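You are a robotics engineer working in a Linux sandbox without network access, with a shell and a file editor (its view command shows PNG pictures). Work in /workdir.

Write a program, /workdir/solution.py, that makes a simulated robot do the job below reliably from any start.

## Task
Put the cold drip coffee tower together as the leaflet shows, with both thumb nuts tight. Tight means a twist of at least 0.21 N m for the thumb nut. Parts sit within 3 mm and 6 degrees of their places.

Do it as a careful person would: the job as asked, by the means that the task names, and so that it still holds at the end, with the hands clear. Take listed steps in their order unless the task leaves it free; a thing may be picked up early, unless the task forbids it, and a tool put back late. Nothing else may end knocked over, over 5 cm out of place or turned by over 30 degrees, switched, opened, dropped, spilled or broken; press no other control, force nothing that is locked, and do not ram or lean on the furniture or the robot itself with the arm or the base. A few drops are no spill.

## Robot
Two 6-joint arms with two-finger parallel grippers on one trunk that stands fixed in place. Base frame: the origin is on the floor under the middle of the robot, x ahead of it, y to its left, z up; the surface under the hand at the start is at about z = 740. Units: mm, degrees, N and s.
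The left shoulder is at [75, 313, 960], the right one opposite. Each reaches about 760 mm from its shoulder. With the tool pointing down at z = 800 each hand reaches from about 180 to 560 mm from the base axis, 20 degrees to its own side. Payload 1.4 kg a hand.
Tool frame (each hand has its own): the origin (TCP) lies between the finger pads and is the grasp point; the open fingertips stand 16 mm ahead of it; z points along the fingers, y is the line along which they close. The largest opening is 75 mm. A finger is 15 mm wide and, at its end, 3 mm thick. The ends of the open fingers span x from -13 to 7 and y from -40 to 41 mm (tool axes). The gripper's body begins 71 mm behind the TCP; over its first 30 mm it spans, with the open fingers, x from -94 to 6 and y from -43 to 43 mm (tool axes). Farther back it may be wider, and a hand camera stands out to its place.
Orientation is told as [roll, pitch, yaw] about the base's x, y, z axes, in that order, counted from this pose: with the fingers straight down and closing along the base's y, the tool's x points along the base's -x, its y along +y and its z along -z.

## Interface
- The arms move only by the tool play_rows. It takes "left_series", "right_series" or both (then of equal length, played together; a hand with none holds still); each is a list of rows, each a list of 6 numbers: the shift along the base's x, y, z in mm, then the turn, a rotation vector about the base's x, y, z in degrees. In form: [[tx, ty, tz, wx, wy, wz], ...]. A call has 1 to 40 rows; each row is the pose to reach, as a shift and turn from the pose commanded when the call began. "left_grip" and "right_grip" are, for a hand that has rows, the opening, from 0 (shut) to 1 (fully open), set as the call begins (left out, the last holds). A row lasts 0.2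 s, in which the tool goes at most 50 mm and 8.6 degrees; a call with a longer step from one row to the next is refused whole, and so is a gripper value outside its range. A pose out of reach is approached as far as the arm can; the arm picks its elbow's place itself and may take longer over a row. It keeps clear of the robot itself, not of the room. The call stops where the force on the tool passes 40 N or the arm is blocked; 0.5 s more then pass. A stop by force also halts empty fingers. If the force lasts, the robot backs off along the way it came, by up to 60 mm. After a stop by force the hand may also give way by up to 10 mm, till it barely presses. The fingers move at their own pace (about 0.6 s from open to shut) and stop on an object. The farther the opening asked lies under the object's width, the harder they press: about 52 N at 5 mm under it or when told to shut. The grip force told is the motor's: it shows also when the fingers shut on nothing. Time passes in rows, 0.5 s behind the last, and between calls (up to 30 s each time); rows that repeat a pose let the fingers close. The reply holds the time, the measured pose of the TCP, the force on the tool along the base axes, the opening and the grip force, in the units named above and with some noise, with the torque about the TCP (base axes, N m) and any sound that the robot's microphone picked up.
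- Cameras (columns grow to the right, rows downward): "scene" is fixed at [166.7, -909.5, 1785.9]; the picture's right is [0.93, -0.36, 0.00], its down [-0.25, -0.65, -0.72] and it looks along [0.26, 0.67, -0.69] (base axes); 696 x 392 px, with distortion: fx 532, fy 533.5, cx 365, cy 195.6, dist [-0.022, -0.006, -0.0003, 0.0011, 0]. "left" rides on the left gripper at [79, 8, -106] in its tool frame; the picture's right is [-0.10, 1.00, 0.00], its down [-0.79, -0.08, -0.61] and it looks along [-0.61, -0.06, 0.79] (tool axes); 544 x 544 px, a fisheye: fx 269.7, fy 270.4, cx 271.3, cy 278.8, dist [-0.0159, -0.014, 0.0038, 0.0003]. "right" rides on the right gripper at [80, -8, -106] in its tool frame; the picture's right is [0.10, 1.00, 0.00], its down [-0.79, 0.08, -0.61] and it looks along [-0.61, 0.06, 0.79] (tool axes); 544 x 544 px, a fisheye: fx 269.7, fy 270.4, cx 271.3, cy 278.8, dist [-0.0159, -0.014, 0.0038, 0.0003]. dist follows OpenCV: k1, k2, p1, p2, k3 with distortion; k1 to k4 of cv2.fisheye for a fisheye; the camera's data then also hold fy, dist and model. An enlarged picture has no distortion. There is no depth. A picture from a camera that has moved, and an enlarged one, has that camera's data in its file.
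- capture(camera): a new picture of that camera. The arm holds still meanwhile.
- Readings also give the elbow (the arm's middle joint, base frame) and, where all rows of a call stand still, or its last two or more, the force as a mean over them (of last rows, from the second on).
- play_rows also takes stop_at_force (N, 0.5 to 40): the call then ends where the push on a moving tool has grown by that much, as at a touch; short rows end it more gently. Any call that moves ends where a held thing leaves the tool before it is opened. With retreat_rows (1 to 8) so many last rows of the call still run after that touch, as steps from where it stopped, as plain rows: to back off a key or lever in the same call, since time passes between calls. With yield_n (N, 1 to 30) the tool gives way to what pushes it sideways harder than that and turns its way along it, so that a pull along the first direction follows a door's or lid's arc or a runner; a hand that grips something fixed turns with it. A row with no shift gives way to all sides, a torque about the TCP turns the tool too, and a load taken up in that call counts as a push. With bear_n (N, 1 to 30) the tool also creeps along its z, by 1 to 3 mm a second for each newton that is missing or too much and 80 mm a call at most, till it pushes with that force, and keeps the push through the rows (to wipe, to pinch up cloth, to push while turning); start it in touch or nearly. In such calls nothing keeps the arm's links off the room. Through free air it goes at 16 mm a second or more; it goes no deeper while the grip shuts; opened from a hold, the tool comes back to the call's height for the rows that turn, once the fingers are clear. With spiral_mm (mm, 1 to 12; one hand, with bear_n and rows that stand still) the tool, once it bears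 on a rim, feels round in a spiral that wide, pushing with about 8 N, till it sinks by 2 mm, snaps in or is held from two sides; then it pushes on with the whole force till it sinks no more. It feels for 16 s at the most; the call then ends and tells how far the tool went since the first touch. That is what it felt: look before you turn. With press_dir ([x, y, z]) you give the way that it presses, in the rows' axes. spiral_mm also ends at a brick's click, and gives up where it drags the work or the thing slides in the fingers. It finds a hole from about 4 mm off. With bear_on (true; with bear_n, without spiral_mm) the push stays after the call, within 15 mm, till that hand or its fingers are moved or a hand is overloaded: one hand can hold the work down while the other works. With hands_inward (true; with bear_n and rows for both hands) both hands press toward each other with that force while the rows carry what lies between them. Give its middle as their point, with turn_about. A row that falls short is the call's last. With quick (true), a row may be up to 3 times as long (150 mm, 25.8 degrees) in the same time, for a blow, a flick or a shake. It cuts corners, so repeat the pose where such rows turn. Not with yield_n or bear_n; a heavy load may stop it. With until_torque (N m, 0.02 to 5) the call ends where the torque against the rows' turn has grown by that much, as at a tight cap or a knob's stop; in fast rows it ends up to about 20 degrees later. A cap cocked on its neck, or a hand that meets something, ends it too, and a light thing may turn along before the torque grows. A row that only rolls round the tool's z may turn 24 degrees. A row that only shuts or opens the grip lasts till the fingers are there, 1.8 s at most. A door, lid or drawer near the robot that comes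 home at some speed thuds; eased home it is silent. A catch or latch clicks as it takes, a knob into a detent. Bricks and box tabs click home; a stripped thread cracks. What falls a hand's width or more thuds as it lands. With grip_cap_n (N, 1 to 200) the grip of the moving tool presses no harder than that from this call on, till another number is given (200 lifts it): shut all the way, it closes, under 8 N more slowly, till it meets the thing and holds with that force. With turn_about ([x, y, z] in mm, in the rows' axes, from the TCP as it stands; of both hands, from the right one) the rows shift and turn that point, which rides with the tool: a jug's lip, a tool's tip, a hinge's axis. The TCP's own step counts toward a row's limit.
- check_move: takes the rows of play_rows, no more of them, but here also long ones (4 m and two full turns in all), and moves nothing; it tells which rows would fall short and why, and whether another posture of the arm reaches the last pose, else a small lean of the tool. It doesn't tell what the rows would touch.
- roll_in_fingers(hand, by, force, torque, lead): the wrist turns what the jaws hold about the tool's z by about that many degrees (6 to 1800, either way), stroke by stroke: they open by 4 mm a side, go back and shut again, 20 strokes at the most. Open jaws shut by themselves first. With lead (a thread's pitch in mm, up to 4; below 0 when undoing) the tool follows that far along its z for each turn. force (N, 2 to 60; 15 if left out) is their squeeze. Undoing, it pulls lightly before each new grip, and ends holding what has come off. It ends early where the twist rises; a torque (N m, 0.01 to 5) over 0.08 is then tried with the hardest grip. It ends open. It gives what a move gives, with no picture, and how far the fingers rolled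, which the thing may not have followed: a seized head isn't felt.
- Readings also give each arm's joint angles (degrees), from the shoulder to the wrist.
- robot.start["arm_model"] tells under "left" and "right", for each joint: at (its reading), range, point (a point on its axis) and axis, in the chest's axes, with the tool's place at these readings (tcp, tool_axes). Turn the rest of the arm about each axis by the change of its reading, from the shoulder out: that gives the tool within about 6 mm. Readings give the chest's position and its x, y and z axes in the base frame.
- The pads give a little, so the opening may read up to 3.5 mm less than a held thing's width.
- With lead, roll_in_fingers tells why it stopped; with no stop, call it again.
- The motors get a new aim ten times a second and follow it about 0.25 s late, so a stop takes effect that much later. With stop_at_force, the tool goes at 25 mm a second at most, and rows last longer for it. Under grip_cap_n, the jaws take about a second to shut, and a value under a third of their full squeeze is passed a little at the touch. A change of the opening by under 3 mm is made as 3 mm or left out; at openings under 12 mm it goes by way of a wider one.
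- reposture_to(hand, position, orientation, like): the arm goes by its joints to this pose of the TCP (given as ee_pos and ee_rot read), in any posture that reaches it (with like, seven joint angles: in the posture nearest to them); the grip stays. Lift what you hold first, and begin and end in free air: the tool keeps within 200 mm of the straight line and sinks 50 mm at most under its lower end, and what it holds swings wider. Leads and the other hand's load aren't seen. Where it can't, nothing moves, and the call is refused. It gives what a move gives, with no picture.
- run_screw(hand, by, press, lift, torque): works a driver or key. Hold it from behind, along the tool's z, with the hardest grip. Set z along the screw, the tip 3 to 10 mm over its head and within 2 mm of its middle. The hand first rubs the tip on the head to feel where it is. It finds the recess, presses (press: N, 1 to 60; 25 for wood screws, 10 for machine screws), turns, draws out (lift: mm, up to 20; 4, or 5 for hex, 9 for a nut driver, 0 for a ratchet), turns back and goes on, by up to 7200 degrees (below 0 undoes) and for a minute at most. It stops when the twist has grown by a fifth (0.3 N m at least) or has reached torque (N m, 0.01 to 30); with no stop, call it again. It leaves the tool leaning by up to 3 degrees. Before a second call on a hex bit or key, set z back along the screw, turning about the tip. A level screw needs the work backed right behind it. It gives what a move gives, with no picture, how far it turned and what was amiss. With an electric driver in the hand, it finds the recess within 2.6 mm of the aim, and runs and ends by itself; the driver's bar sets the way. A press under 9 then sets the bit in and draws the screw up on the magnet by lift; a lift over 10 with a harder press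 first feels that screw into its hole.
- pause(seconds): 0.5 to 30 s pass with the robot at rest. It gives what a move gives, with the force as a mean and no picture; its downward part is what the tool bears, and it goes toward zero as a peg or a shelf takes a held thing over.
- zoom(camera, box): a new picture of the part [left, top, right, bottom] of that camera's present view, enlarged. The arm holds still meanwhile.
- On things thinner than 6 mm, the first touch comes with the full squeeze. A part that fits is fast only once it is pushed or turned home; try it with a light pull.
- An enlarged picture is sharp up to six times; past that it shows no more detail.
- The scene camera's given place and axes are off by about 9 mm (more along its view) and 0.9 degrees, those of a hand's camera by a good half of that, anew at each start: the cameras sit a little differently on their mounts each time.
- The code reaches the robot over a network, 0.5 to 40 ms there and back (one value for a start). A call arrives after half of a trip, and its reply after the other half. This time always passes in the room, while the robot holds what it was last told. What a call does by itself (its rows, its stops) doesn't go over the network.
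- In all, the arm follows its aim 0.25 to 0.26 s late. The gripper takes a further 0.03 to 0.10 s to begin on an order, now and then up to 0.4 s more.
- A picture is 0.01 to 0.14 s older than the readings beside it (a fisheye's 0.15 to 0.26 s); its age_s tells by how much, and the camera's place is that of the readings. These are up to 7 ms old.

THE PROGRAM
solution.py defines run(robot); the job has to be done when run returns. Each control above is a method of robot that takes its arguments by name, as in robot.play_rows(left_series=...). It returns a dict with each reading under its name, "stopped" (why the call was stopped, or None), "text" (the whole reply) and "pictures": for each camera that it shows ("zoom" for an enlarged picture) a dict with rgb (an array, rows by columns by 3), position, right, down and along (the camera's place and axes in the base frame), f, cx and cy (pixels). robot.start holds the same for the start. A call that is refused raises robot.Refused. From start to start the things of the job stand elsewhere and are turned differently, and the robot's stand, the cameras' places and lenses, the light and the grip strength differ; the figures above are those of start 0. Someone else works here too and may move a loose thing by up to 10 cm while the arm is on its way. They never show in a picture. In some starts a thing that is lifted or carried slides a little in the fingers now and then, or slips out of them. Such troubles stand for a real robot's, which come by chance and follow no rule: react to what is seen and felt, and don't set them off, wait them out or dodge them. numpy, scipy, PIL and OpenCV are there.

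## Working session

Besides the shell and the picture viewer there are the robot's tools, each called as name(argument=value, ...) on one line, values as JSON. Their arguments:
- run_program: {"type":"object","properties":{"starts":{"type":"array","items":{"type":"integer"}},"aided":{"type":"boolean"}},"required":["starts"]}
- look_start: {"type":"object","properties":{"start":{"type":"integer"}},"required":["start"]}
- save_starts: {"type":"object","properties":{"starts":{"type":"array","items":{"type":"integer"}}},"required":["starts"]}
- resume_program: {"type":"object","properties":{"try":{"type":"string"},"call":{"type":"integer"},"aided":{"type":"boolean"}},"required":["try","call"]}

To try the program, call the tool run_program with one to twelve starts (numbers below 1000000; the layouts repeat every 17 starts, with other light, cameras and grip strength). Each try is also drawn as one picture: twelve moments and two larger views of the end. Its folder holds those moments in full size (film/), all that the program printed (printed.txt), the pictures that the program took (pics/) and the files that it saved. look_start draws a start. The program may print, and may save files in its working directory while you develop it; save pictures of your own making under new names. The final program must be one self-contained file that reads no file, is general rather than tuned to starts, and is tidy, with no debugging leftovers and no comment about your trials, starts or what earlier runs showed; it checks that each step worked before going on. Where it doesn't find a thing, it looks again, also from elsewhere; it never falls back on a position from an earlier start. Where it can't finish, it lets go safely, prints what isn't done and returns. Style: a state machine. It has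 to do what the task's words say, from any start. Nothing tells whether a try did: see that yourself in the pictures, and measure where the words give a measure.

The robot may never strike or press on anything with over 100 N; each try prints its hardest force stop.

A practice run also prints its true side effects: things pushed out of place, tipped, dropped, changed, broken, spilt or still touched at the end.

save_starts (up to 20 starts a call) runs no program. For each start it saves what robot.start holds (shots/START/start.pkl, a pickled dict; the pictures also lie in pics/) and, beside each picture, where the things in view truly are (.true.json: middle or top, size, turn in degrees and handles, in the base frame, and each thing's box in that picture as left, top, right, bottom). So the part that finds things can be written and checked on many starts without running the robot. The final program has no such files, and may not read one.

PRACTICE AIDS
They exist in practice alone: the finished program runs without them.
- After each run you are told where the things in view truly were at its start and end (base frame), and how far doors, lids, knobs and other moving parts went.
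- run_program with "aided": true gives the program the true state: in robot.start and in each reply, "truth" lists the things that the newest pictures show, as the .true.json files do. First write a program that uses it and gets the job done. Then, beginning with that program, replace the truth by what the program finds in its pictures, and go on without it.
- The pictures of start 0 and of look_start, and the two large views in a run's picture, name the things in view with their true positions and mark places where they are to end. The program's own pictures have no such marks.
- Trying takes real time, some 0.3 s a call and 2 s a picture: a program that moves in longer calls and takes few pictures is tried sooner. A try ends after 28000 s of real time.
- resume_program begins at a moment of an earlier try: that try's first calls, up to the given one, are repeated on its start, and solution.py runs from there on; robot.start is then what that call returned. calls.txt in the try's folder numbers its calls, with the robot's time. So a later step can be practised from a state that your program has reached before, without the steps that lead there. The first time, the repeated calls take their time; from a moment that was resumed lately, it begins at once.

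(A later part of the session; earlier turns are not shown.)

```bash
cd /workdir && cat src/55_grips.py src/60_eyes.py
```

```text
# ----------------------------------------------------------------------------------------------
# Grips, and choosing one that suits both the place where a thing is and where it is to go.
# ----------------------------------------------------------------------------------------------

Grip = namedtuple("Grip", "name pose width opening retreat cost")
Goal = namedtuple("Goal", "pose lift arms grips cost then", defaults=(40.0, None, None, 0.0, None))
Move = namedtuple("Move", "cost arm grip take put goal")
HOOK_OPENING = 34.0


def grip_at(shape, point, course, pitch, width, cost, ahead=10.0, spare=22.0):
    """A grip with the shape's point between the pads, so far ahead of the tool's origin.

    Its retreat is the shift, in the tool's axes, that takes the open fingers clear of the thing.
    """
    tool = pose(facing(course, pitch), point) @ shift(0, 0, -ahead)
    x, y, z = apply(inverse(tool), shape.skin).T
    between = (x > -25) & (x < 10) & (np.abs(y) < width / 2 + 1)
    return Grip((pitch, ahead, width), tool, width, min(width + spare, FULL_OPENING),
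                UP * (z[between].min() - FINGER_TIP - 6), cost)


def grip_in_hole(course, pitch):
    """The fingertips spread in the middle hole of a shelf."""
    axes = facing(course, pitch)
    corners = np.array([[6, 0, FINGER_TIP], [-5, 0, FINGER_TIP]]) @ axes.T
    forward = hinge(course, 2)[:, 0]
    tool = pose(axes, -corners[0] + UP * 2.5
                + forward * np.interp(pitch, [0, 20, 45, 60], [-9, -4.5, 1.5, 6]))
    return Grip((course, pitch), tool, 29.0, 13.0, axes.T @ UP * 22, ((pitch - 17) / 14) ** 2)


def hook(course, pitch, roll):
    """The hand lies on its side, and its lower finger dips into the middle hole of a shelf."""
    axes = facing(course, pitch) @ hinge(roll, 2)
    corners = grid([-5, 6], np.array([-1, 1]) * (HOOK_OPENING / 2 + 3), [FINGER_TIP]) @ axes.T
    tool = pose(axes, -corners[corners[:, 2].argmin()] + UP * 3.5 - 4 * hinge(course, 2)[:, 0])
    return Grip((pitch, roll), tool, HOOK_OPENING, HOOK_OPENING, axes.T @ UP * 20, pitch / 5)


def grips_across(shape, height, width, pitches, best, ahead=10.0, cost=0.0):
    """Grips across a round thing, without those in which it would touch the hand's body."""
    grips = [grip_at(shape, UP * height, 0, pitch, width, cost + min(abs(pitch - best) / 30, 2), ahead)
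             for pitch in pitches]
    return [grip for grip in grips if apply(inverse(grip.pose), shape.skin)[:, 2].min() > -41
            or shape is SLEEVE]


GRIPS = {
    SLEEVE: (grips_across(SLEEVE, 68, 20, range(0, 81, 8), 56, 3)
             + grips_across(SLEEVE, 68, 20, np.r_[-120:-50:15, 40:121:10], 56, 11, 1.5)),
    CARAFE: (grips_across(CARAFE, 46, 56, range(-30, 61, 10), 30, 5)
             + grips_across(CARAFE, 32, 56, np.r_[-120:-40:15, 60:226:15], 30, 4)),
    CUP: (grips_across(CUP, 42, 52, range(-30, 111, 10), 35, 5)
          + grips_across(CUP, 38, 52, np.r_[-120:-40:15, 120:226:15], 35, 5)),
    TANK: (grips_across(TANK, 56, 56, range(-30, 101, 10), 45, 5)
           + grips_across(TANK, 40, 56, np.r_[-120:-40:15, 105:226:15], 45, 6)),
    SIEVE: (grips_across(SIEVE, 42, 14, range(-30, 61, 10), 30, 9)
            + grips_across(SIEVE, 40, 14, np.r_[-135:-40:15, 45:136:15], 30, 13, 1.0)),
    LID: (grips_across(LID, 24, 18, range(-20, 71, 10), 45)
          + grips_across(LID, 9.5, 57.5, range(-165, 181, 15), 30, 11, 2.0)),
    NUT: (grips_across(NUT, 11, 27.5, range(-35, 61, 15), 25)
          + grips_across(NUT, 9, 27.5, range(75, 316, 15), 15, 12)),
    SHELF: [grip_in_hole(*row) for row in grid(range(0, 180, 15), [12, 22, 32, 38, 42, 46])],
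}

# The tilts at which a thing may be set down on its way, what that costs, and how it then rests.
RESTS = {
    SLEEVE: [(90, 1, 90), (0, 6, 0)],
    CARAFE: [(0, 0, 0), (15, 3, 0), (90, 3, 90), (105, 5, 90)],
    CUP: [(0, 0, 0), (70, 2, 70), (102, 5, 70)],
    TANK: [(0, 0, 0), (90, 3, 90)],
    SIEVE: [(0, 0, 0), (30, 3, 0), (109, 3, 109)],
    LID: [(0, 0, 0), (35, 3, 0), (70, 5, 0), (145, 3, 145)],
    NUT: [(0, 0, 0), (15, 2, 0), (90, 3, 90), (105, 5, 90)],
    SHELF: [(0, 0, 0)],
}


@lru_cache(maxsize=None)
def turns_of(shape):
    """The turns that leave a shape as it is."""
    turns = spin(np.arange(0, 360, 10 if shape.round else 180))
    if shape is SLEEVE:
        return np.vstack([turns, turns @ nudged(np.eye(4), [0, 0, 0, 180, 0, 0], shape.middle)])
    return turns


def looking(tool, grip):
    """The pose from which the hand has a last look before it takes this grip."""
    return raised(drawn_back(tool @ shift(grip.retreat), 10), 15)


def lying(shape, spot, course, tilt):
    """The pose of a shape that rests on the table with its middle over the spot."""
    axes = hinge(course, 2) @ hinge(tilt, 1)
    return pose(axes, spot - axes @ shape.middle * [1, 1, 0] - UP * (shape.skin @ axes[2]).min())


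def strain(joints):
    """Grows as the joints come near the ends of their ranges."""
    room = np.minimum(joints - JOINT_LOW, JOINT_HIGH - joints)
    crooked = ((joints[..., 4] / 70) ** 2 + (joints[..., 5] / 130) ** 2
               + (np.maximum(85 - joints[..., 2], 0) / 30) ** 2)
    return np.where(room.min(-1) > 1, (6 / (room.clip(0) + 3)).sum(-1) + crooked, np.inf)


class Planner:
    SETTING_DOWN = 12.0

    def __init__(self, room):
        self.room = room

    def way_to(self, arm, thing, grip, goal, space):
        """The cheapest pose of the hand for a grip on the thing at a goal, and its cost."""
        tools = goal.pose @ turns_of(thing.shape) @ grip.pose
        lowest = apply(tools, np.vstack(hand_pieces(round(grip.opening))))[..., 2].min(1)
        tools = tools[(lowest > TABLE - 0.6) & (np.abs(tools[:, 2, 1]) < 0.4) & (tools[:, 2, 2] < 0.1)]
        tools = tools[joint_room(arm.solve(tools)) > 1] if len(tools) else tools
        if len(tools) == 0:
            return np.inf, None
        ways = np.stack([tools, tools @ shift(grip.retreat * 0.7), looking(tools, grip)]
                        + [raised(tools, goal.lift * share) for share in (0.33, 0.66, 1)], 1)
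        joints = arm.solve(ways)
        costs, best = strain(joints).max(1), (np.inf, None)
        for i in np.argsort(costs):
            if costs[i] + 1 >= best[0]:
                break
            gap = min(3 * self.room.tip_height(tools[i], grip) + 4, 12)
            for opening, rows in ((grip.opening, joints[i, :3]), (grip.width, joints[i, 3:])):
                gap = min(gap, space(arm, opening).gaps(rows).min()) if gap > 2 else gap
            if gap > 2 and costs[i] + 12 / gap < best[0]:
                best = costs[i] + 12 / gap, tools[i]
        return best

    def holds(self, thing, goal):
        """For each arm and grip that can have the thing at the goal, its cost and the hand's pose."""
        @lru_cache(maxsize=None)
        def space(arm, opening):
            return Space(self.room, arm, opening, [thing], alone=True)

        found = {}
        for arm in goal.arms or self.room.arms:
            across = max(0, -arm.side * goal.pose[1, 3]) / 100
            for grip in goal.grips or GRIPS[thing.shape]:
                cost, tool = self.way_to(arm, thing, grip, goal, space)
                if tool is not None:
                    cost += grip.cost / 2 + across + 2 * thing.failed_grips.count((arm, grip.name))
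                    found[arm, grip.name] = cost, tool, grip
        return found

    @staticmethod
    def best_move(takes, ends):
        """The cheapest move with one of these holds to one of the ends: goals with their holds."""
        moves = [Move(cost + holds[key][0] + goal.cost + norm((take - holds[key][1])[:3, 3]) / 400,
                      key[0], grip, take, holds[key][1], goal)
                 for key, (cost, take, grip) in takes.items() for goal, holds in ends if key in holds]
        return min(moves, key=first, default=None)

    def rests(self, thing, keep_free=()):
        """Goals on the bare table, around the tower and clear of the points in keep_free."""
        points, shape = grid(MAP_X, MAP_Y, [TABLE]), thing.shape
        free = self.room.free_table([thing], keep_free) - shape.radius
        goals = []
        for x, y in ((340, 270), (340, -270), (450, 0), (400, 400), (400, -400)):
            away = norm(points - [x, y, TABLE]) + 1.5 * (75 - free).clip(0)
            i = np.where((free > 22) & (points[:, 0] > 290), away, np.inf).argmin()
            for tilt, cost, then in RESTS[shape] if free[i] > 22 else []:
                courses = np.arange(0, 360, 30) if tilt else [0] if shape.round else range(0, 180, 30)
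                goals += [Goal(lying(shape, points[i], course, tilt), cost=cost + self.SETTING_DOWN,
                               then=lying(shape, points[i], course, then)) for course in courses]
        return goals

    def straight(self, thing, goals):
        """The cheapest move that brings the thing to one of the goals in one grip, or None."""
        return self.best_move(self.holds(thing, Goal(thing.pose)),
                              [(goal, self.holds(thing, goal)) for goal in goals])

    def by_rests(self, thing, goals):
        """The first move of the cheapest way on which the thing is set down and gripped anew."""
        ends = [(goal, self.holds(thing, goal)) for goal in goals]
        takes, rests = self.holds(thing, Goal(thing.pose)), []
        for goal in self.rests(thing) if takes else []:
            holds = self.holds(thing, goal)
            same = np.allclose(goal.pose, goal.then)
            rests.append((goal, holds, holds if same else self.holds(thing, Goal(goal.then))))
        onward = []
        for _ in range(3):
            moves = [self.best_move(leaving, ends + onward) for _, _, leaving in rests]
            onward = [(goal._replace(cost=goal.cost + move.cost), holds)
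                      for (goal, holds, _), move in zip(rests, moves) if move]
        return self.best_move(takes, onward)

    def drag(self, thing):
        """The cheapest move that pulls a shelf toward an arm, as far as the way is free, or None."""
        room, moves = self.room, []
        arm = min(room.arms, key=lambda arm: norm(arm.stand - thing.middle))
        outward = unit((thing.middle - arm.stand) * [1, 1, 0])
        passed = thing.middle - outward * np.arange(25, 100, 5)[:, None]
        others = np.vstack([apply(other.pose, other.shape.skin) for other in room.standing([thing])])
        free = ((norm((passed[:, None] - others)[..., :2]).min(1) > 40)
                & (room.floor(passed, 10) < thing.middle[2] - 1))
        goal = Goal(shift(passed[max(np.cumprod(free).sum() - 1, 0)] - thing.middle) @ thing.pose)
        space = Space(room, arm, HOOK_OPENING, [thing], alone=True)
        for pitch, roll in grid(range(34, 67, 3), [-88, 88, -75, 75]):
            grip = hook(heading(outward @ thing.pose[:3, :3]), pitch, roll)
            take, put = thing.pose @ grip.pose, goal.pose @ grip.pose
            joints = arm.solve(np.array([looking(take, grip), take @ shift(grip.retreat), take, put]))
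            if joint_room(joints).min() > 1 and space.gaps(joints).min() > 4:
                moves.append(Move(strain(joints).max() + grip.cost, arm, grip, take, put, goal))
        return min(moves, key=first, default=None)

    def carry_on(self, arm, goals):
        """The cheapest move that brings what the hand holds, as it holds it, to one of the goals."""
        thing = arm.held
        grip = thing.grip._replace(pose=inverse(thing.in_hand))
        goals = [goal._replace(arms=[arm], grips=[grip]) for goal in goals
                 if arm in (goal.arms or [arm])]
        return self.best_move({(arm, grip.name): (0, arm.tool, grip)},
                              [(goal, self.holds(thing, goal)) for goal in goals])
# ----------------------------------------------------------------------------------------------
# Looking: keeps the room's things and the arms' errors up to date.
# ----------------------------------------------------------------------------------------------

PLAIN_FIT = 0.45  # the quality below which a fit is not believed
TILE = 130


def centred(thing):
    """A held thing's pose in the hand; the flat pads bring a round one's axis into their middle."""
    if not thing.shape.round:
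        return thing.in_hand
    axis, grip = thing.in_hand[:3, 2], UP * inverse(thing.in_hand)[2, 3]
    step = np.r_[-apply(thing.in_hand, grip) * EY, turn_vector(turn_onto(axis, axis * [1, 0, 1]))]
    return nudged(thing.in_hand, step, grip)


class Eyes:
    def __init__(self, room):
        self.room, self.base, self.calibration = room, room.base, Calibration(room.arms)
        self.frame = BASE  # the base with the sleeves and shelves that are on it
        self.pushed = 500.0  # how far the base may have been moved since it was last seen

    def others(self, thing):
        """Shapes and poses of all that may stand in front of the thing."""
        held = [(arm.held, arm.tool @ arm.held.in_hand) for arm in self.room.arms if arm.held]
        standing = [(other, other.pose) for other in self.room.standing()
                    if not (thing is self.base and other.fitted and other.shape in (SLEEVE, SHELF))]
        return [(other.shape, place) for other, place in standing + held if other is not thing]

    def sight_fingers(self, view):
        shape = finger_shape(view.opening)
        for side in (1, -1):
            view.enlarge(apply(view.tool, shape.skin[shape.skin[:, 1] * side > 0]), 16)
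        steps = grid(spaced(-9, 9, 1), spaced(-9, 9, 1), spaced(-8, 8, 2)) @ view.camera[:3, :3].T
        places, support = view.match(shape, view.tool, np.hstack([steps, 0 * steps]), 0.7)
        fit = view.fit(shape, places[support.argmax()], (2.5, 1.5, 1, 0.7), view.tool,
                       within(8, 0.3))
        log('fingers', view.arm.name, fit.quality, difference(fit.pose, view.tool))
        if fit.quality > 0.6:
            self.calibration.add(view, shape, fit)
        return fit.quality > 0.6

    @staticmethod
    def view_of_table(arm, points):
        """A view with enlarged tiles wherever it shows some of the points."""
        view = View(arm)
        pixels = view.pixels(points)
        tiles, counts = np.unique(pixels[view.whole.shows(pixels)] // TILE, axis=0, return_counts=True)
        for tile in tiles[counts > 6]:
            view.enlarge_box(*(tile * TILE - 4), *(tile * TILE + TILE + 4))
        return view

    def search(self, views, near=None):
        """Looks in the views for the boards and the parts whose places are not known."""
        room = self.room
        known = [(thing.shape, thing.pose) for thing in room.standing() if thing.shape is not PEG]
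        for view in views:
            view.locate()
        if len(room.boards) < 2 and near is None:
            search = Search(views, room.floor, known + [(BOARD, board) for board in room.boards])
            room.boards += [place for _, place in search.find(BOARD, 2 - len(room.boards))]
        search = Search(views, room.surface, known)
        for shape in dict.fromkeys(PARTS):
            lost = [thing for thing in room.loose(shape) if thing.lost]
            for thing, (merit, place) in zip(lost, search.find(shape, len(lost), near) if lost else []):
                if shape in (SLEEVE, SHELF) and place[2, 2] < 0:
                    place = nudged(place, np.r_[0, 0, 0, 180 * place[:3, 0]], shape.middle)
                if shape is SLEEVE and thing.pose is None and place[2, 2] > 0.9:
                    room.things.append(Thing(PEG, place))
                thing.pose, thing.lost = room.unsunk(shape, place), False
                log('found', shape.name, merit, thing.middle, thing.tilt, heading(place[:3, 2]))

    def base_by_colour(self, finder):
        """Fits of the bare base, for a view whose direction may be some degrees off."""
        view, leans = finder.view, grid([0], [0], [0], spaced(-6, 6, 0.6), spaced(-6, 6, 0.6), [0])
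        for seeds in finder.patches(BASE, None):
            for guess in finder.guesses(BASE, seeds, resting_ways(BASE, False)):
                fit = view.fit(BASE, guess, (16, 10, 6), guess, within([40, 40, 15], [2.5, 2.5, 10]))
                places, support = view.match(BASE, fit.pose, leans, 1.0, UP * PLATE)
                yield view.fit(BASE, places[support.argmax()], (6, 4, 3, 2))

    def tower_by_edges(self, view):
        """Fits of the tower all around its last place."""
        last, guesses, fits = self.base.pose, [], []
        steps = grid(*[spaced(-18, 18, 4)] * 2, [0], [0], [0], spaced(-6, 6, 3))
        for step in grid(*[spaced(-120, 120, 40)] * 2, [0], [0], [0], spaced(-90, 75, 15)):
            if norm(step[:2]) < 130:
                places, support = view.match(self.frame, nudged(last, step), steps, 1.6)
                guesses.append((support.max(), places[support.argmax()]))
        for guess in distinct(BASE, [place for _, place in sorted(guesses, key=first)[::-1]], 10, 8):
            self.room.move_tower(guess)
            view.in_front = self.others(self.base)
            fits.append(view.fit(self.frame, guess, (8, 6, 4, 3, 2), guess, within([9, 9, 4], [1, 1, 4])))
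        self.room.move_tower(last)
        return fits

    def search_base(self, view):
        """Looks for the lost base in a view. Tells whether it is there."""
        finder = Finder(view, self.room.floor, [])
        built = any(thing.fitted for thing in self.room.things)
        best = max(self.tower_by_edges(view) if built else self.base_by_colour(finder),
                   key=lambda fit: finder.merit(BASE, fit), default=None)
        log('search base', view.arm.name, best and finder.merit(BASE, best))
        if best is None or finder.merit(BASE, best) < 0.85 * GOOD_FIT:
            return False
        if built:
            self.room.move_tower(best.pose)
            view.in_front = self.others(self.base)
        self.enlarge_base(view, best.pose)
        self.learn_from_base(view, view.fit(self.frame, best.pose, (3, 2, 1.2, 1)))
        return True

    @staticmethod
    def enlarge_base(view, place):
        view.enlarge(apply(place, BASE.skin[BASE.skin[:, 2] < PLATE + 8]))
        for x in (-ROD_X, ROD_X):
            view.enlarge(apply(place, [[x, 0, ROD_TOP + 6], [x, 0, ROD_TOP - 70]]), 14)

    def lose_base(self):
        self.base.lost, self.pushed = True, 500.0

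    def learn_from_base(self, view, fit):
        base, calibration = self.base, self.calibration
        base.pose, base.lost = fit.pose if base.pose is None else base.pose, False
        fit = fit._replace(pose=nearest_turn(BASE, fit.pose, base.pose))
        if self.pushed:
            calibration.new_station(fit.pose, self.pushed)
        self.pushed = 0.0
        calibration.add(view, BASE, fit)
        self.room.move_tower(calibration.base())
        log('base', view.arm.name, fit.quality, fit.in_sight, calibration.stations[-1],
            difference(view.camera @ calibration.sightings[-1][5], base.pose, UP * ROD_TOP))

    def view_of_tower(self, arm):
        """A view whose place is worked out from the tower that it shows."""
        view, base = View(arm), self.base
        fit = self.refit_near(view, base, 5, 0.5)
        if fit.quality < PLAIN_FIT + 0.08:
            fit = max(fit, self.refit_near(view, base, 13, 1), key=lambda fit: fit.quality)
        log('tower', arm.name, fit.quality, fit.in_sight, difference(fit.pose, base.pose, UP * 200))
        if fit.quality < PLAIN_FIT - 0.03:
            self.lose_base()
            raise Setback("the tower is not where it was")
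        if norm(difference(fit.pose, base.pose, BASE.middle)[[0, 1, 5]]) > 6:
            self.pushed = 10.0
        seen = view.to_camera @ fit.pose
        self.learn_from_base(view, fit)
        weight = trust(BASE, view, fit)
        left = difference(view.camera @ seen, base.pose, BASE.middle)
        step = np.linalg.solve(weight + within(1.2, 0.3), weight @ left)
        view.locate(base.pose @ inverse(nudged(base.pose, step, BASE.middle)))
        return view

    def refit(self, view, thing, expected, known, steps=None, about=None):
        """Fits a thing near where it is expected, starting also from the best of these steps."""
        shape = self.frame if thing is self.base else thing.shape
        view.in_front, starts = self.others(thing), [expected]

        def merit(fit):
            off = difference(nearest_turn(shape, fit.pose, expected), expected, shape.middle)
            return fit.quality - 0.03 * np.log1p(off @ known @ off)

        if steps is not None:
            places, support = view.match(shape, expected, steps, 1.0, about)
            starts += distinct(shape, places[np.argsort(-support)[:80]], 3.5, 5)
            fits = [view.fit(shape, start, (4, 2.5, 1.5), expected, known) for start in starts]
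            starts = distinct(shape, [fit.pose for fit in sorted(fits, key=merit)[::-1]], 1, 3)
        if thing is self.base:
            self.enlarge_base(view, starts[0])
        else:
            view.enlarge(apply(starts[0], shape.skin), 8)
        return max((view.fit(shape, start, (2.5, 1.5, 1, 0.7), expected, known)
                    for start in starts + [expected] * (steps is not None)), key=merit)

    def refit_near(self, view, thing, doubt, lean):
        """Fits a thing that is within about doubt mm and lean degrees of its last known pose."""
        shape, steps = thing.shape, None
        if doubt > 2:
            steps = grid(*[spaced(-doubt, doubt, 1.6)] * 2, spaced(-doubt, doubt, 5), [0], [0],
                         [0] if shape.round else np.linspace(-1, 1, 5) * doubt * 40 / shape.radius)
            steps[:, :3] = steps[:, :3] @ turn_onto(UP, unit(thing.middle - view.eye)).T
        return self.refit(view, thing, thing.pose, within(doubt, [lean, lean, max(lean, doubt / 2)]), steps)

    def measure(self, views, thing, doubt, lean):
        return fused(thing.shape, views, [self.refit_near(view, thing, doubt, lean) for view in views])

    def measure_over(self, views, thing, seat, height):
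        """Fits a thing that should be on its seat, but may have stuck up to so high over it."""
        seat = nearest_turn(thing.shape, seat, thing.pose)
        steps = grid(*[[-1.7, 0, 1.7]] * 2, spaced(-2, height + 4, 2), [0], [0], [0])
        known = within([2.5, 2.5, height / 2 + 3], [3, 3, 2])
        fits = [self.refit(view, thing, seat, known, steps) for view in views]
        log('over', [f.quality for f in fits], [f.in_sight for f in fits],
            *[difference(f.pose, seat)[:5] for f in fits])
        return fused(thing.shape, views, fits)

    def fit_held(self, view, holder, slide, swing):
        """Fits what the hand of the view `holder` holds, which may have slid and swung so far."""
        thing, axes = holder.arm.held, holder.tool[:3, :3]
        aside = 0.4 if view is holder and thing.shape.round else 2.0
        steps = grid(spaced(-slide, slide, 1.7), [0] if aside < 1 else [-1.7, 0, 1.7],
                     spaced(-slide, slide, 1.7), [0], spaced(-swing, swing, max(90 / thing.shape.radius, swing / 12)), [0])
        known = within([slide / 2 + 1, aside, slide / 2 + 1], [aside, swing / 2 + 1, aside], axes)
        return self.refit(view, thing, holder.tool @ centred(thing), known,
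                          steps @ np.kron(np.eye(2), axes.T), inverse(thing.in_hand)[:3, 3])

    def measure_held(self, views, settled):
        """Finds how the first view's hand holds its thing. Tells whether that could be seen."""
        tool, thing = views[0].tool, views[0].arm.held
        fits = []
        for view in views:
            tried = []
            enough = PLAIN_FIT + (0.05 if fits and fits[0].quality > PLAIN_FIT + 0.2 else 0.15)
            for slide, swing in [(1.7, 2), (7, 10), (13, 24)][0 if settled else 1:]:
                if all(fit.quality < enough for fit in tried):
                    tried.append(self.fit_held(view, views[0], slide, swing))
            fits.append(max(tried, key=lambda fit: fit.quality))
        fit, expected = fused(thing.shape, views, fits), tool @ thing.in_hand
        log('held', [f.quality for f in fits], [f.in_sight for f in fits], difference(fit.pose, expected)[:5],
            *[difference(f.pose, fit.pose)[:3] for f in fits], views[0].opening)
        if fit.quality > PLAIN_FIT:
            thing.in_hand = inverse(tool) @ nearest_turn(thing.shape, fit.pose, expected)
        return fit.quality > PLAIN_FIT
```

```bash
cd /workdir && cat src/70_hands.py src/75_base.py
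```

```text
# ----------------------------------------------------------------------------------------------
# Handling: taking a thing, lining it up over its place, and letting it down.
# ----------------------------------------------------------------------------------------------

def pushing(depth):
    """The lag with which the hand bears down lightly."""
    return np.array([0, 0, -depth, 0, 0, 0.0])


def stance(arm, x, y, z, course, pitch):
    """A pose on the arm's own side, given as for the left arm."""
    return pose(facing(course * arm.side, pitch), [x, y * arm.side, z])


PARKING = (370, 330, 1020, 0, 20)
SPREADING_FORCE = 15.0  # with much more, the tapered fingers climb out of a hole


class Hands:
    def __init__(self, room, eyes):
        self.room, self.eyes = room, eyes

    def travel(self, arm, joints, opening):
        """Takes a free way, if there is one. Empty fingers close before it and open after it."""
        narrow = min(arm.opening, opening)
        path = Space(self.room, arm, narrow).route(joints) if joint_room(joints) > 0 else None
        if path is None or not arm.may_play(arm.aims_along(path)):
            return False
        arm.claims = []
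        arm.follow(path, opening=None if arm.held else narrow)
        if opening > narrow + 3:
            arm.grip(opening)
        return True

    @staticmethod
    def crowded(arm, tools):
        return min(between_arms(arm, tool) for tool in tools) < 2.5 * BETWEEN_ARMS

    def go(self, arm, tool, opening=None, then=()):
        """Takes the hand to a pose. The other one makes room for it and for the poses to come."""
        joints, opening = arm.solve(tool), opening or arm.opening
        if self.crowded(arm, [tool, *then]) or not self.travel(arm, joints, opening):
            self.park(arm.twin)
            if not self.travel(arm, joints, opening):
                raise Setback("there is no free way")
        arm.claims = list(then)

    def visit(self, arm, tool):
        """Takes the hand to a pose if that is well clear of everything. Tells whether it could."""
        joints, opening = arm.solve(tool), arm.opening if arm.held else FULL_OPENING
        return (Space(self.room, arm, opening).gaps(joints[None])[0] > 14
                and self.travel(arm, joints, opening))

    def park(self, arm):
        parking = stance(arm, *PARKING)
        if norm(difference(parking, arm.tool)) > 20:
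            if not self.travel(arm, arm.solve(parking), arm.opening if arm.held else FULL_OPENING):
                raise Setback("there is no free way")

    @staticmethod
    def back_off(arm, tool):
        """Moves the hand straight toward a pose, as far as the arm reaches."""
        path = arm.line(tool)
        path = path[np.minimum.accumulate(joint_room(path)) > 0]
        if len(path):
            arm.follow(path, 0.4)

    def over_tower(self, arm, tool):
        """The pose straight over this one in which the hand and its load are higher than the tower."""
        lowest = apply(tool, hand_corners(arm.opening, arm.held))[:, 2].min()
        return raised(tool, max(self.room.tower_top + 18 - lowest, 0))

    def watch(self, arm, points, skip=(), across=None, from_above=False):
        """Takes the free hand to where its camera sees the points, if possible across a direction.

        Tells whether there is such a place.
        """
        middle = points.mean(0)
        slopes, distances = (([25, 38, 50, 62], [260, 320, 380, 450]) if from_above
                             else ([42, 55, 68, 80], [220, 260, 300, 350]))
        course, slope, distance = grid(heading(middle - arm.stand) + spaced(-45, 45, 15),
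                                       slopes, distances).T
        axes = facing(course, slope - 20 - 10 * from_above)
        eyes = middle - facing(course, slope)[..., 2] * distance[:, None]
        tools = np.vstack([arm.tool[None], pose(axes, eyes - axes @ arm.mount[:3, 3])])
        joints, eyes = arm.solve(tools), apply(tools, arm.mount[:3, 3])
        sight = unit(middle - eyes)
        costs = (strain(joints) / 2 + norm(eyes - middle) / 100
                 + abs(sight[:, 2] + 0.45 + 0.35 * from_above) * 2
                 + angle_between(sight, tools[:, :3, :3] @ [-0.3, 0, 0.95]).clip(15) / 8)
        if across is not None:
            costs += 3 * dot(sight, across) ** 2
        if from_above:
            costs += self.room.random.random(len(costs)) + 3 * (norm(eyes - eyes[0]) < 60)
        else:
            costs[0] -= 0.7
        space, ranked = Space(self.room, arm, FULL_OPENING), []
        things = [thing for thing in self.room.standing(skip) if norm(thing.middle - middle) < 300]
        for i in np.argsort(costs):
            if costs[i] == np.inf or (len(ranked) > 3 and costs[i] > min(ranked)[0]):
                break
            if space.gaps(joints[i:i + 1])[0] > 14 and (tools[i, 2, 3] > 880 or not from_above):
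                hidden = (hand_hides(points, eyes[i], arm.twin.tool, arm.twin.opening)
                          | hand_hides(points, eyes[i], tools[i], FULL_OPENING))
                for thing in things:
                    own = inverse(thing.pose)
                    hidden |= thing.shape.hides(apply(own, points), apply(own, eyes[i]))
                ranked.append((costs[i] + 5 * hidden.mean(), i))
        return any(i == 0 or self.travel(arm, joints[i], FULL_OPENING) for _, i in sorted(ranked)[:4])

    def watch_work(self, arm, place, skip):
        """Has the other hand watch the place that this one works at. Gives the arms that see it."""
        thing, middle = skip[0], apply(place, skip[0].shape.middle)
        points = apply(place, thing.shape.skin[::5])
        watching = self.watch(arm.twin, np.vstack([points, points - 40 * UP]), skip,
                              unit(middle - apply(arm.tool, arm.mount[:3, 3])))
        if not watching:
            self.park(arm.twin)
        return [arm, arm.twin] if watching else [arm]

    def views_of_tower(self, arms):
        return [self.eyes.view_of_tower(arm) for arm in arms[::-1]][::-1]

    def views_around(self, centre, radius):
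        """Some views of the table around a point, from different sides."""
        points = centre * [1, 1, 0] + grid(*[spaced(-radius, radius, 20)] * 2, [TABLE + 20])
        near, far = sorted(self.room.arms, key=lambda arm: norm(arm.stand - centre))
        views, across = [], None
        for arm in (near, far, near, near):
            if (len(views) < 3 and not arm.held and norm(arm.stand - centre) < 750
                    and self.watch(arm, points[::3], (), across, True)):
                views.append(self.eyes.view_of_table(arm, points))
                across = unit(centre - views[-1].eye)
        return views

    def reach_for(self, thing, move):
        """Has a last look at the thing and brings the open fingers to their grip."""
        arm, grip, shape = move.arm, move.grip, thing.shape
        thing.pose = move.take @ inverse(grip.pose)
        self.go(arm, looking(move.take, grip), grip.opening, [move.take])
        view = View(arm)
        fit = self.eyes.refit_near(view, thing, 14, 4)
        log('take', shape.name, arm.name, 'pitch', angle_between(grip.pose[:3, 2], -UP), fit.quality, fit.in_sight,
            difference(fit.pose, thing.pose, shape.middle), arm.solve(move.take))
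        if fit.quality < PLAIN_FIT:
            thing.lost = True
            raise Setback(f"the {shape.name} is not where it was")
        seen = self.room.unsunk(shape, fit.pose, unit(view.eye - thing.middle) + UP, 2.5)
        planned, thing.pose = thing.pose, nearest_turn(shape, seen, thing.pose)
        if norm(difference(thing.pose, planned, shape.middle) * [1, 1, 1, 1.5, 1.5, 1]) > 24:
            raise Setback(f"the {shape.name} has moved")
        take = thing.pose @ grip.pose
        arm.settle(take @ shift(grip.retreat), 2.5)
        arm.settle(take, 1.2, 5)
        log('arrived', difference(take, arm.tool))

    def take(self, thing, move, lift):
        arm, grip, shape = move.arm, move.grip, thing.shape
        self.reach_for(thing, move)
        before = arm.tool  # dev
        if grip.opening > grip.width:
            arm.grip(0, grip_cap_n=200)
        else:
            arm.grip(FULL_OPENING, grip_cap_n=SPREADING_FORCE)
        log('gripped', arm.opening, difference(arm.tool, before))
        if abs(arm.opening - grip.width + 1) > 4.5:
            arm.grip(grip.opening)
            arm.slide(looking(arm.tool, grip), 0.4, lag=pushing(0))
            thing.lost = True
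            raise Setback(f"the fingers have missed the {shape.name}")
        thing.in_hand, thing.grip, arm.held = inverse(arm.tool) @ thing.pose, grip, thing
        if lift:
            arm.slide(raised(arm.tool, lift), 0.3)

    def drag(self, thing, move):
        """Pulls a shelf over the table with the fingertips in its hole."""
        arm = move.arm
        self.reach_for(thing, move)
        thing.lost = True
        arm.slide(shift((move.put - move.take)[:3, 3]) @ arm.tool, 0.2)
        thing.pose = move.goal.pose
        arm.slide(raised(arm.tool, 50), 0.4, lag=pushing(0))

    def tool_for(self, arm, place):
        """The pose of the hand that brings what it holds to the place."""
        thing = arm.held
        return nearest_turn(thing.shape, place, arm.tool @ thing.in_hand) @ inverse(thing.in_hand)

    @staticmethod
    def forget_held(arm):
        thing = arm.held
        thing.pose, thing.in_hand, arm.held = arm.tool @ thing.in_hand, None, None

    def let_go(self, arm):
        grip = arm.held.grip
        self.forget_held(arm)
        arm.grip(grip.opening, grip_cap_n=200)
        arm.slide(arm.tool @ shift(grip.retreat), 0.4, lag=pushing(0))

    def set_down(self, arm, place):
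        """Puts the held thing on the table."""
        thing = arm.held
        tool = place @ inverse(thing.in_hand)
        self.go(arm, raised(tool, 40), then=[tool])
        self.eyes.measure_held([View(arm)], False)
        carry = arm.lag
        self.hold_at(arm, raised(place, 10))
        arm.slide(self.tool_for(arm, raised(place, -5)), 0.15, lag=carry)
        log('set down', (arm.tool @ thing.in_hand - place)[:3, 3], arm.lag - carry)
        arm.slide(arm.tool, 0.2, lag=pushing(2))
        self.let_go(arm)

    def line_up(self, arm, watchers, support, offset, height):
        """Holds the thing so high over its place, which is given in the support's axes.

        Gives the place as the arm has to aim at it.
        """
        eyes, thing = self.eyes, arm.held
        for round_ in range(5):
            views = self.views_of_tower(watchers)
            if not eyes.measure_held(views, round_ > 0):
                raise Setback(f"the {thing.shape.name} cannot be made out in the fingers")
            seen = support.pose
            if support is not eyes.base:
                fit = eyes.measure(views, support, 0.7, 0.3)
                log('support', fit.quality, fit.in_sight, difference(fit.pose, support.pose, UP * support.shape.height))
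                seen = fit.pose if fit.quality > PLAIN_FIT else seen
            place = arm.tool @ inverse(views[0].tool) @ seen @ shift(offset)
            tool = self.tool_for(arm, raised(place, height))
            miss = difference(tool, arm.tool, thing.in_hand[:3, 3])
            log('line up', miss)
            if norm(miss[:2]) < 0.8 and norm(miss[3:]) < 1.2 and abs(miss[2]) < 3.5:
                break
            if joint_room(arm.solve(np.array([tool, raised(tool, -height)]))).min() < 0:
                raise Setback(f"the {thing.shape.name} has turned too far in the fingers")
            if norm(miss[:2]) > 6 and miss[2] > -6:
                self.hold_at(arm, raised(place, height + 8))
            self.hold_at(arm, raised(place, height))
        return place

    def hold_at(self, arm, place):
        """Brings the underside of the held thing to the place, as exactly as the arm can."""
        for _ in range(5):
            tool = self.tool_for(arm, place)
            miss = difference(tool, arm.tool, arm.held.in_hand[:3, 3])
            if norm(miss * [1, 1, 0.15, 0.4, 0.4, 0.6]) < 0.55:
                break
            arm.slide(tool, 0.3)

    def height_over(self, arm, place):
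        return apply(inverse(place), apply(arm.tool, arm.held.in_hand[:3, 3]))

    @staticmethod
    def wiggle(arm, reach, sink):
        """Sinks while going to and fro, so that what meets a rim slides over it and finds its way in."""
        count = np.arange(1, 41)
        way = circle(5)[(count - 1) // 8] * np.sin(count * np.pi / 4)[:, None] * reach
        twist = 0 if arm.held.shape.round else reach / 3 * np.sin(count * np.pi * 0.3)
        steps = np.c_[way[:, :2], -sink * count / 40, 0 * way[:, :2], twist + 0 * count]
        arm.play(nudged(arm.aim, steps))

    def lower(self, arm, place, entry, force):
        """Lets the held thing down onto its place, which it enters at the height `entry`.

        Tells whether it got there. force is how many mm of lag may bear on it at the end.
        """
        carry, self.eyes.pushed = arm.lag, 1.0

        def down_to(height, steer):
            lag = np.r_[arm.lag[:2], carry[2], arm.lag[3:]] if steer else carry
            arm.slide(self.tool_for(arm, raised(place, height)), 0.2, lag=lag)
            log('  down', height - entry, self.height_over(arm, place) - UP * entry, arm.lag - carry, arm.force, arm.opening)
            return self.height_over(arm, place)[2]

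        reaches, begun = [2.5, 3.5, 5.0], entry - self.height_over(arm, place)[2]
        depths = [-3, 0, 4, 9, 14, 19, 26, *spaced(26, max(entry, 27), 45)[1:]]
        for depth in [depth for depth in depths if begun - 3 < depth < entry - 1] + [entry + 5]:
            if depth == 14 and arm.held.shape is SLEEVE:
                arm.grip(0, grip_cap_n=5)
            reached = down_to(entry - depth, depth < 10)
            while reached > max(entry - depth + 7, 2.5) and reaches:
                down_to(reached + 2, False)
                self.wiggle(arm, reaches.pop(0), 8)
                log('stirred', self.height_over(arm, place) - UP * entry, arm.lag - carry)
                reached = down_to(entry - depth, False)
            if reached > max(entry - depth + 7, 2.5):
                break
        if reached < 8:
            arm.slide(self.tool_for(arm, place), 0.2, lag=pushing(force))
            reached = self.height_over(arm, place)[2]
        arm.slide(arm.tool, 0.2, lag=pushing(3) if reached < 8 else carry)
        log('seated', self.height_over(arm, place), arm.lag, arm.force)
        return reached < 8
# ----------------------------------------------------------------------------------------------
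# Sliding the base to where both arms can work on the top of the tower.
# ----------------------------------------------------------------------------------------------

WORK_PLACE = np.array([320.0, 0.0, 90.0])
WORK_LEEWAY = np.array([18.0, 22.0, 9.0])
TRAIL = 132.0
PULL_HEIGHT, PULL_OPENING = 85.0, 36.0


def off_work_place(stations):
    """How far the base is from the work place; up to 1 is near enough."""
    off = stations - WORK_PLACE
    off[..., 2] = wrapped(off[..., 2], 180)
    return norm(off / WORK_LEEWAY)


def dragged(stations, rod, ends, count=12):
    """Where the base passes while one of its rods is pulled straight to the given places.

    A point near the other rod trails behind. Also tells how much of the way is a push.
    """
    way = hinge(stations[..., 2], 2)[..., :2, 0] * rod
    start = stations[..., :2] + ROD_X * way
    step, passed, pushed = (ends - start) / count, [], 0.0
    for i in range(1, count + 1):
        pushed = pushed + np.maximum(-dot(step, way), 0)
        way = unit(way * TRAIL + step)
        passed.append(np.concatenate([start + i * step - ROD_X * way,
                                      heading(way * rod)[..., None]], -1))
    return np.stack(passed, -2), pushed


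class BaseMover:
    def __init__(self, room, hands):
        self.room, self.hands = room, hands

    def lane(self):
        """Points around all that the base covers now, on its way and at the work place."""
        corners = grid([-1, 1], [-1, 1], [0])
        return np.vstack([apply(self.room.base.pose, corners * [110, 65, 0]),
                          apply(Calibration.on_table(WORK_PLACE), corners * [140, 95, 0])])

    def in_the_way(self):
        """The loose things on the bare table in the base's lane."""
        room, hull = self.room, ConvexHull(self.lane()[:, :2]).equations
        return [thing for thing in room.standing([room.base])
                if not thing.fitted and thing.shape is not PEG
                and room.floor(thing.middle[None], -10)[0] == TABLE
                and (apply(thing.pose, thing.shape.skin)[:, :2] @ hull[:, :2].T + hull[:, 2]).max(1).min() < 0]

    def pulls(self, base):
        """Pulls, as a rod and the stations passed, in the order of how well a second one ends."""
        room = self.room
        free = room.free_table([thing for thing in room.things if thing is base or thing.fitted]).reshape(len(MAP_X), len(MAP_Y))
        rim = np.array([p for p in grid(spaced(-100, 100, 25), spaced(-55, 55, 28), [0])
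                        if abs(p[0]) == 100 or abs(p[1]) == 55])

        def cost(passed, pushed):
            cells = (apply(Calibration.on_table(passed[..., 1::2, :]), rim)[..., :2]
                     - [MAP_X[0], MAP_Y[0]]) / MAP_STEP
            i, j = np.moveaxis(np.clip(cells, 0, np.array(free.shape) - 1).astype(int), -1, 0)
            return np.maximum(14 - free[i, j].min(-1), 0).sum(-1) / 25 + pushed / 60

        here = np.r_[base.pose[:2, 3], heading(base.pose[:3, 0])]
        firsts = grid(spaced(260, 420, 16), spaced(-150, 150, 17))
        seconds = np.vstack([grid([-16, 0, 16], [-30, -10, 10, 30]) + WORK_PLACE[:2] + [0, y]
                             for y in (-ROD_X, ROD_X)])
        found = []
        for rod in (1, -1):
            passed, pushed = dragged(here, rod, firsts)
            then, pushed_then = dragged(passed[:, None, -1], -rod, seconds)
            rest = (cost(then, pushed_then) + off_work_place(then[..., -1, :])).min(1) + 0.7
            total = cost(passed, pushed) + np.minimum(rest, off_work_place(passed[:, -1]))
            found += [(value, rod, np.vstack([here, way])) for value, way in zip(total, passed)]
        return [pull[1:] for pull in sorted(found, key=lambda pull: pull[0])]

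    def hand_way(self, arm, base, rod, stations):
        """The cost and the poses of a hand that leads the rod through these stations."""
        places, here = Calibration.on_table(stations), base.pose
        points = apply(places, [ROD_X * rod, 0, PULL_HEIGHT])
        course = heading(points - arm.stand)
        best = np.inf, None
        for at_start, at_end in grid(*[[0, -20, 20, -40, 40]] * 2):
            tools = pose(facing(course + np.linspace(at_start, at_end, len(course)), 70), points)
            tools = drawn_back(tools, 3)
            joints = arm.solve(np.vstack([drawn_back(tools[[0, -1]], 26), tools[::2]]))
            cost = strain(joints).max()
            for row, place in zip(joints, np.vstack([places[[0, -1]], places[::2]])):
                if cost < best[0]:
                    self.room.move_tower(place)
                    gap = Space(self.room, arm, PULL_OPENING, alone=True).gaps(row[None])[0]
                    cost = max(cost, strain(joints).max() + 12 / min(gap, 10) if gap > 4 else np.inf)
            if cost < best[0]:
                best = cost, tools
        self.room.move_tower(here)
        return best

    def pull(self):
        """Makes one pull toward the work place."""
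        base = self.room.base
        for rod, stations in self.pulls(base)[:40]:
            (cost, tools), arm = min(((self.hand_way(arm, base, rod, stations), arm)
                                      for arm in self.room.arms), key=lambda pair: pair[0][0])
            if tools is not None:
                break
        else:
            raise Setback("no way to slide the base")
        log('pull', arm.name, rod, cost, stations[0], stations[-1])
        hands, planned = self.hands, base.pose
        hands.park(arm.twin)
        hands.go(arm, drawn_back(tools[0], 30), PULL_OPENING)
        fit = hands.eyes.refit_near(View(arm), base, 8, 0.6)
        hands.eyes.lose_base()
        error = difference(fit.pose, planned, [ROD_X * rod, 0, PULL_HEIGHT])
        log('near', fit.quality, fit.in_sight, error)
        if fit.quality < PLAIN_FIT - 0.05:
            raise Setback("the base is not where it was")
        take = shift(*error[:2], 0) @ tools[0]
        arm.settle(drawn_back(take, 26), 3)
        arm.settle(take, 3, 1)
        arm.grip(0, grip_cap_n=25)
        log('gripped', arm.opening, difference(arm.tool, take))
        if arm.opening < 3:
            raise Setback("the fingers have missed the rod")
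        arm.follow(arm.solve(tools[1:]), 0.25)
        log('pulled', difference(arm.tool, tools[-1]), arm.force)
        arm.slide(nudged(arm.tool, difference(tools[-1], arm.tool) * [1, 1, 0, 0, 0, 0]), 0.2)
        log('pulled', difference(arm.tool, tools[-1]), arm.force, arm.opening)
        arm.slide(arm.tool, 0.3, lag=pushing(0))
        arm.grip(PULL_OPENING, grip_cap_n=200)
        self.room.move_tower(shift(*difference(arm.tool, tools[-1])[:2], 0)
                             @ Calibration.on_table(stations[-1]))
        log('expected', base.pose[:2, 3], heading(base.pose[:3, 0]))
        arm.slide(drawn_back(arm.tool, 26), 0.4)
        arm.slide(raised(arm.tool, 160), 0.7)
        hands.park(arm)
```

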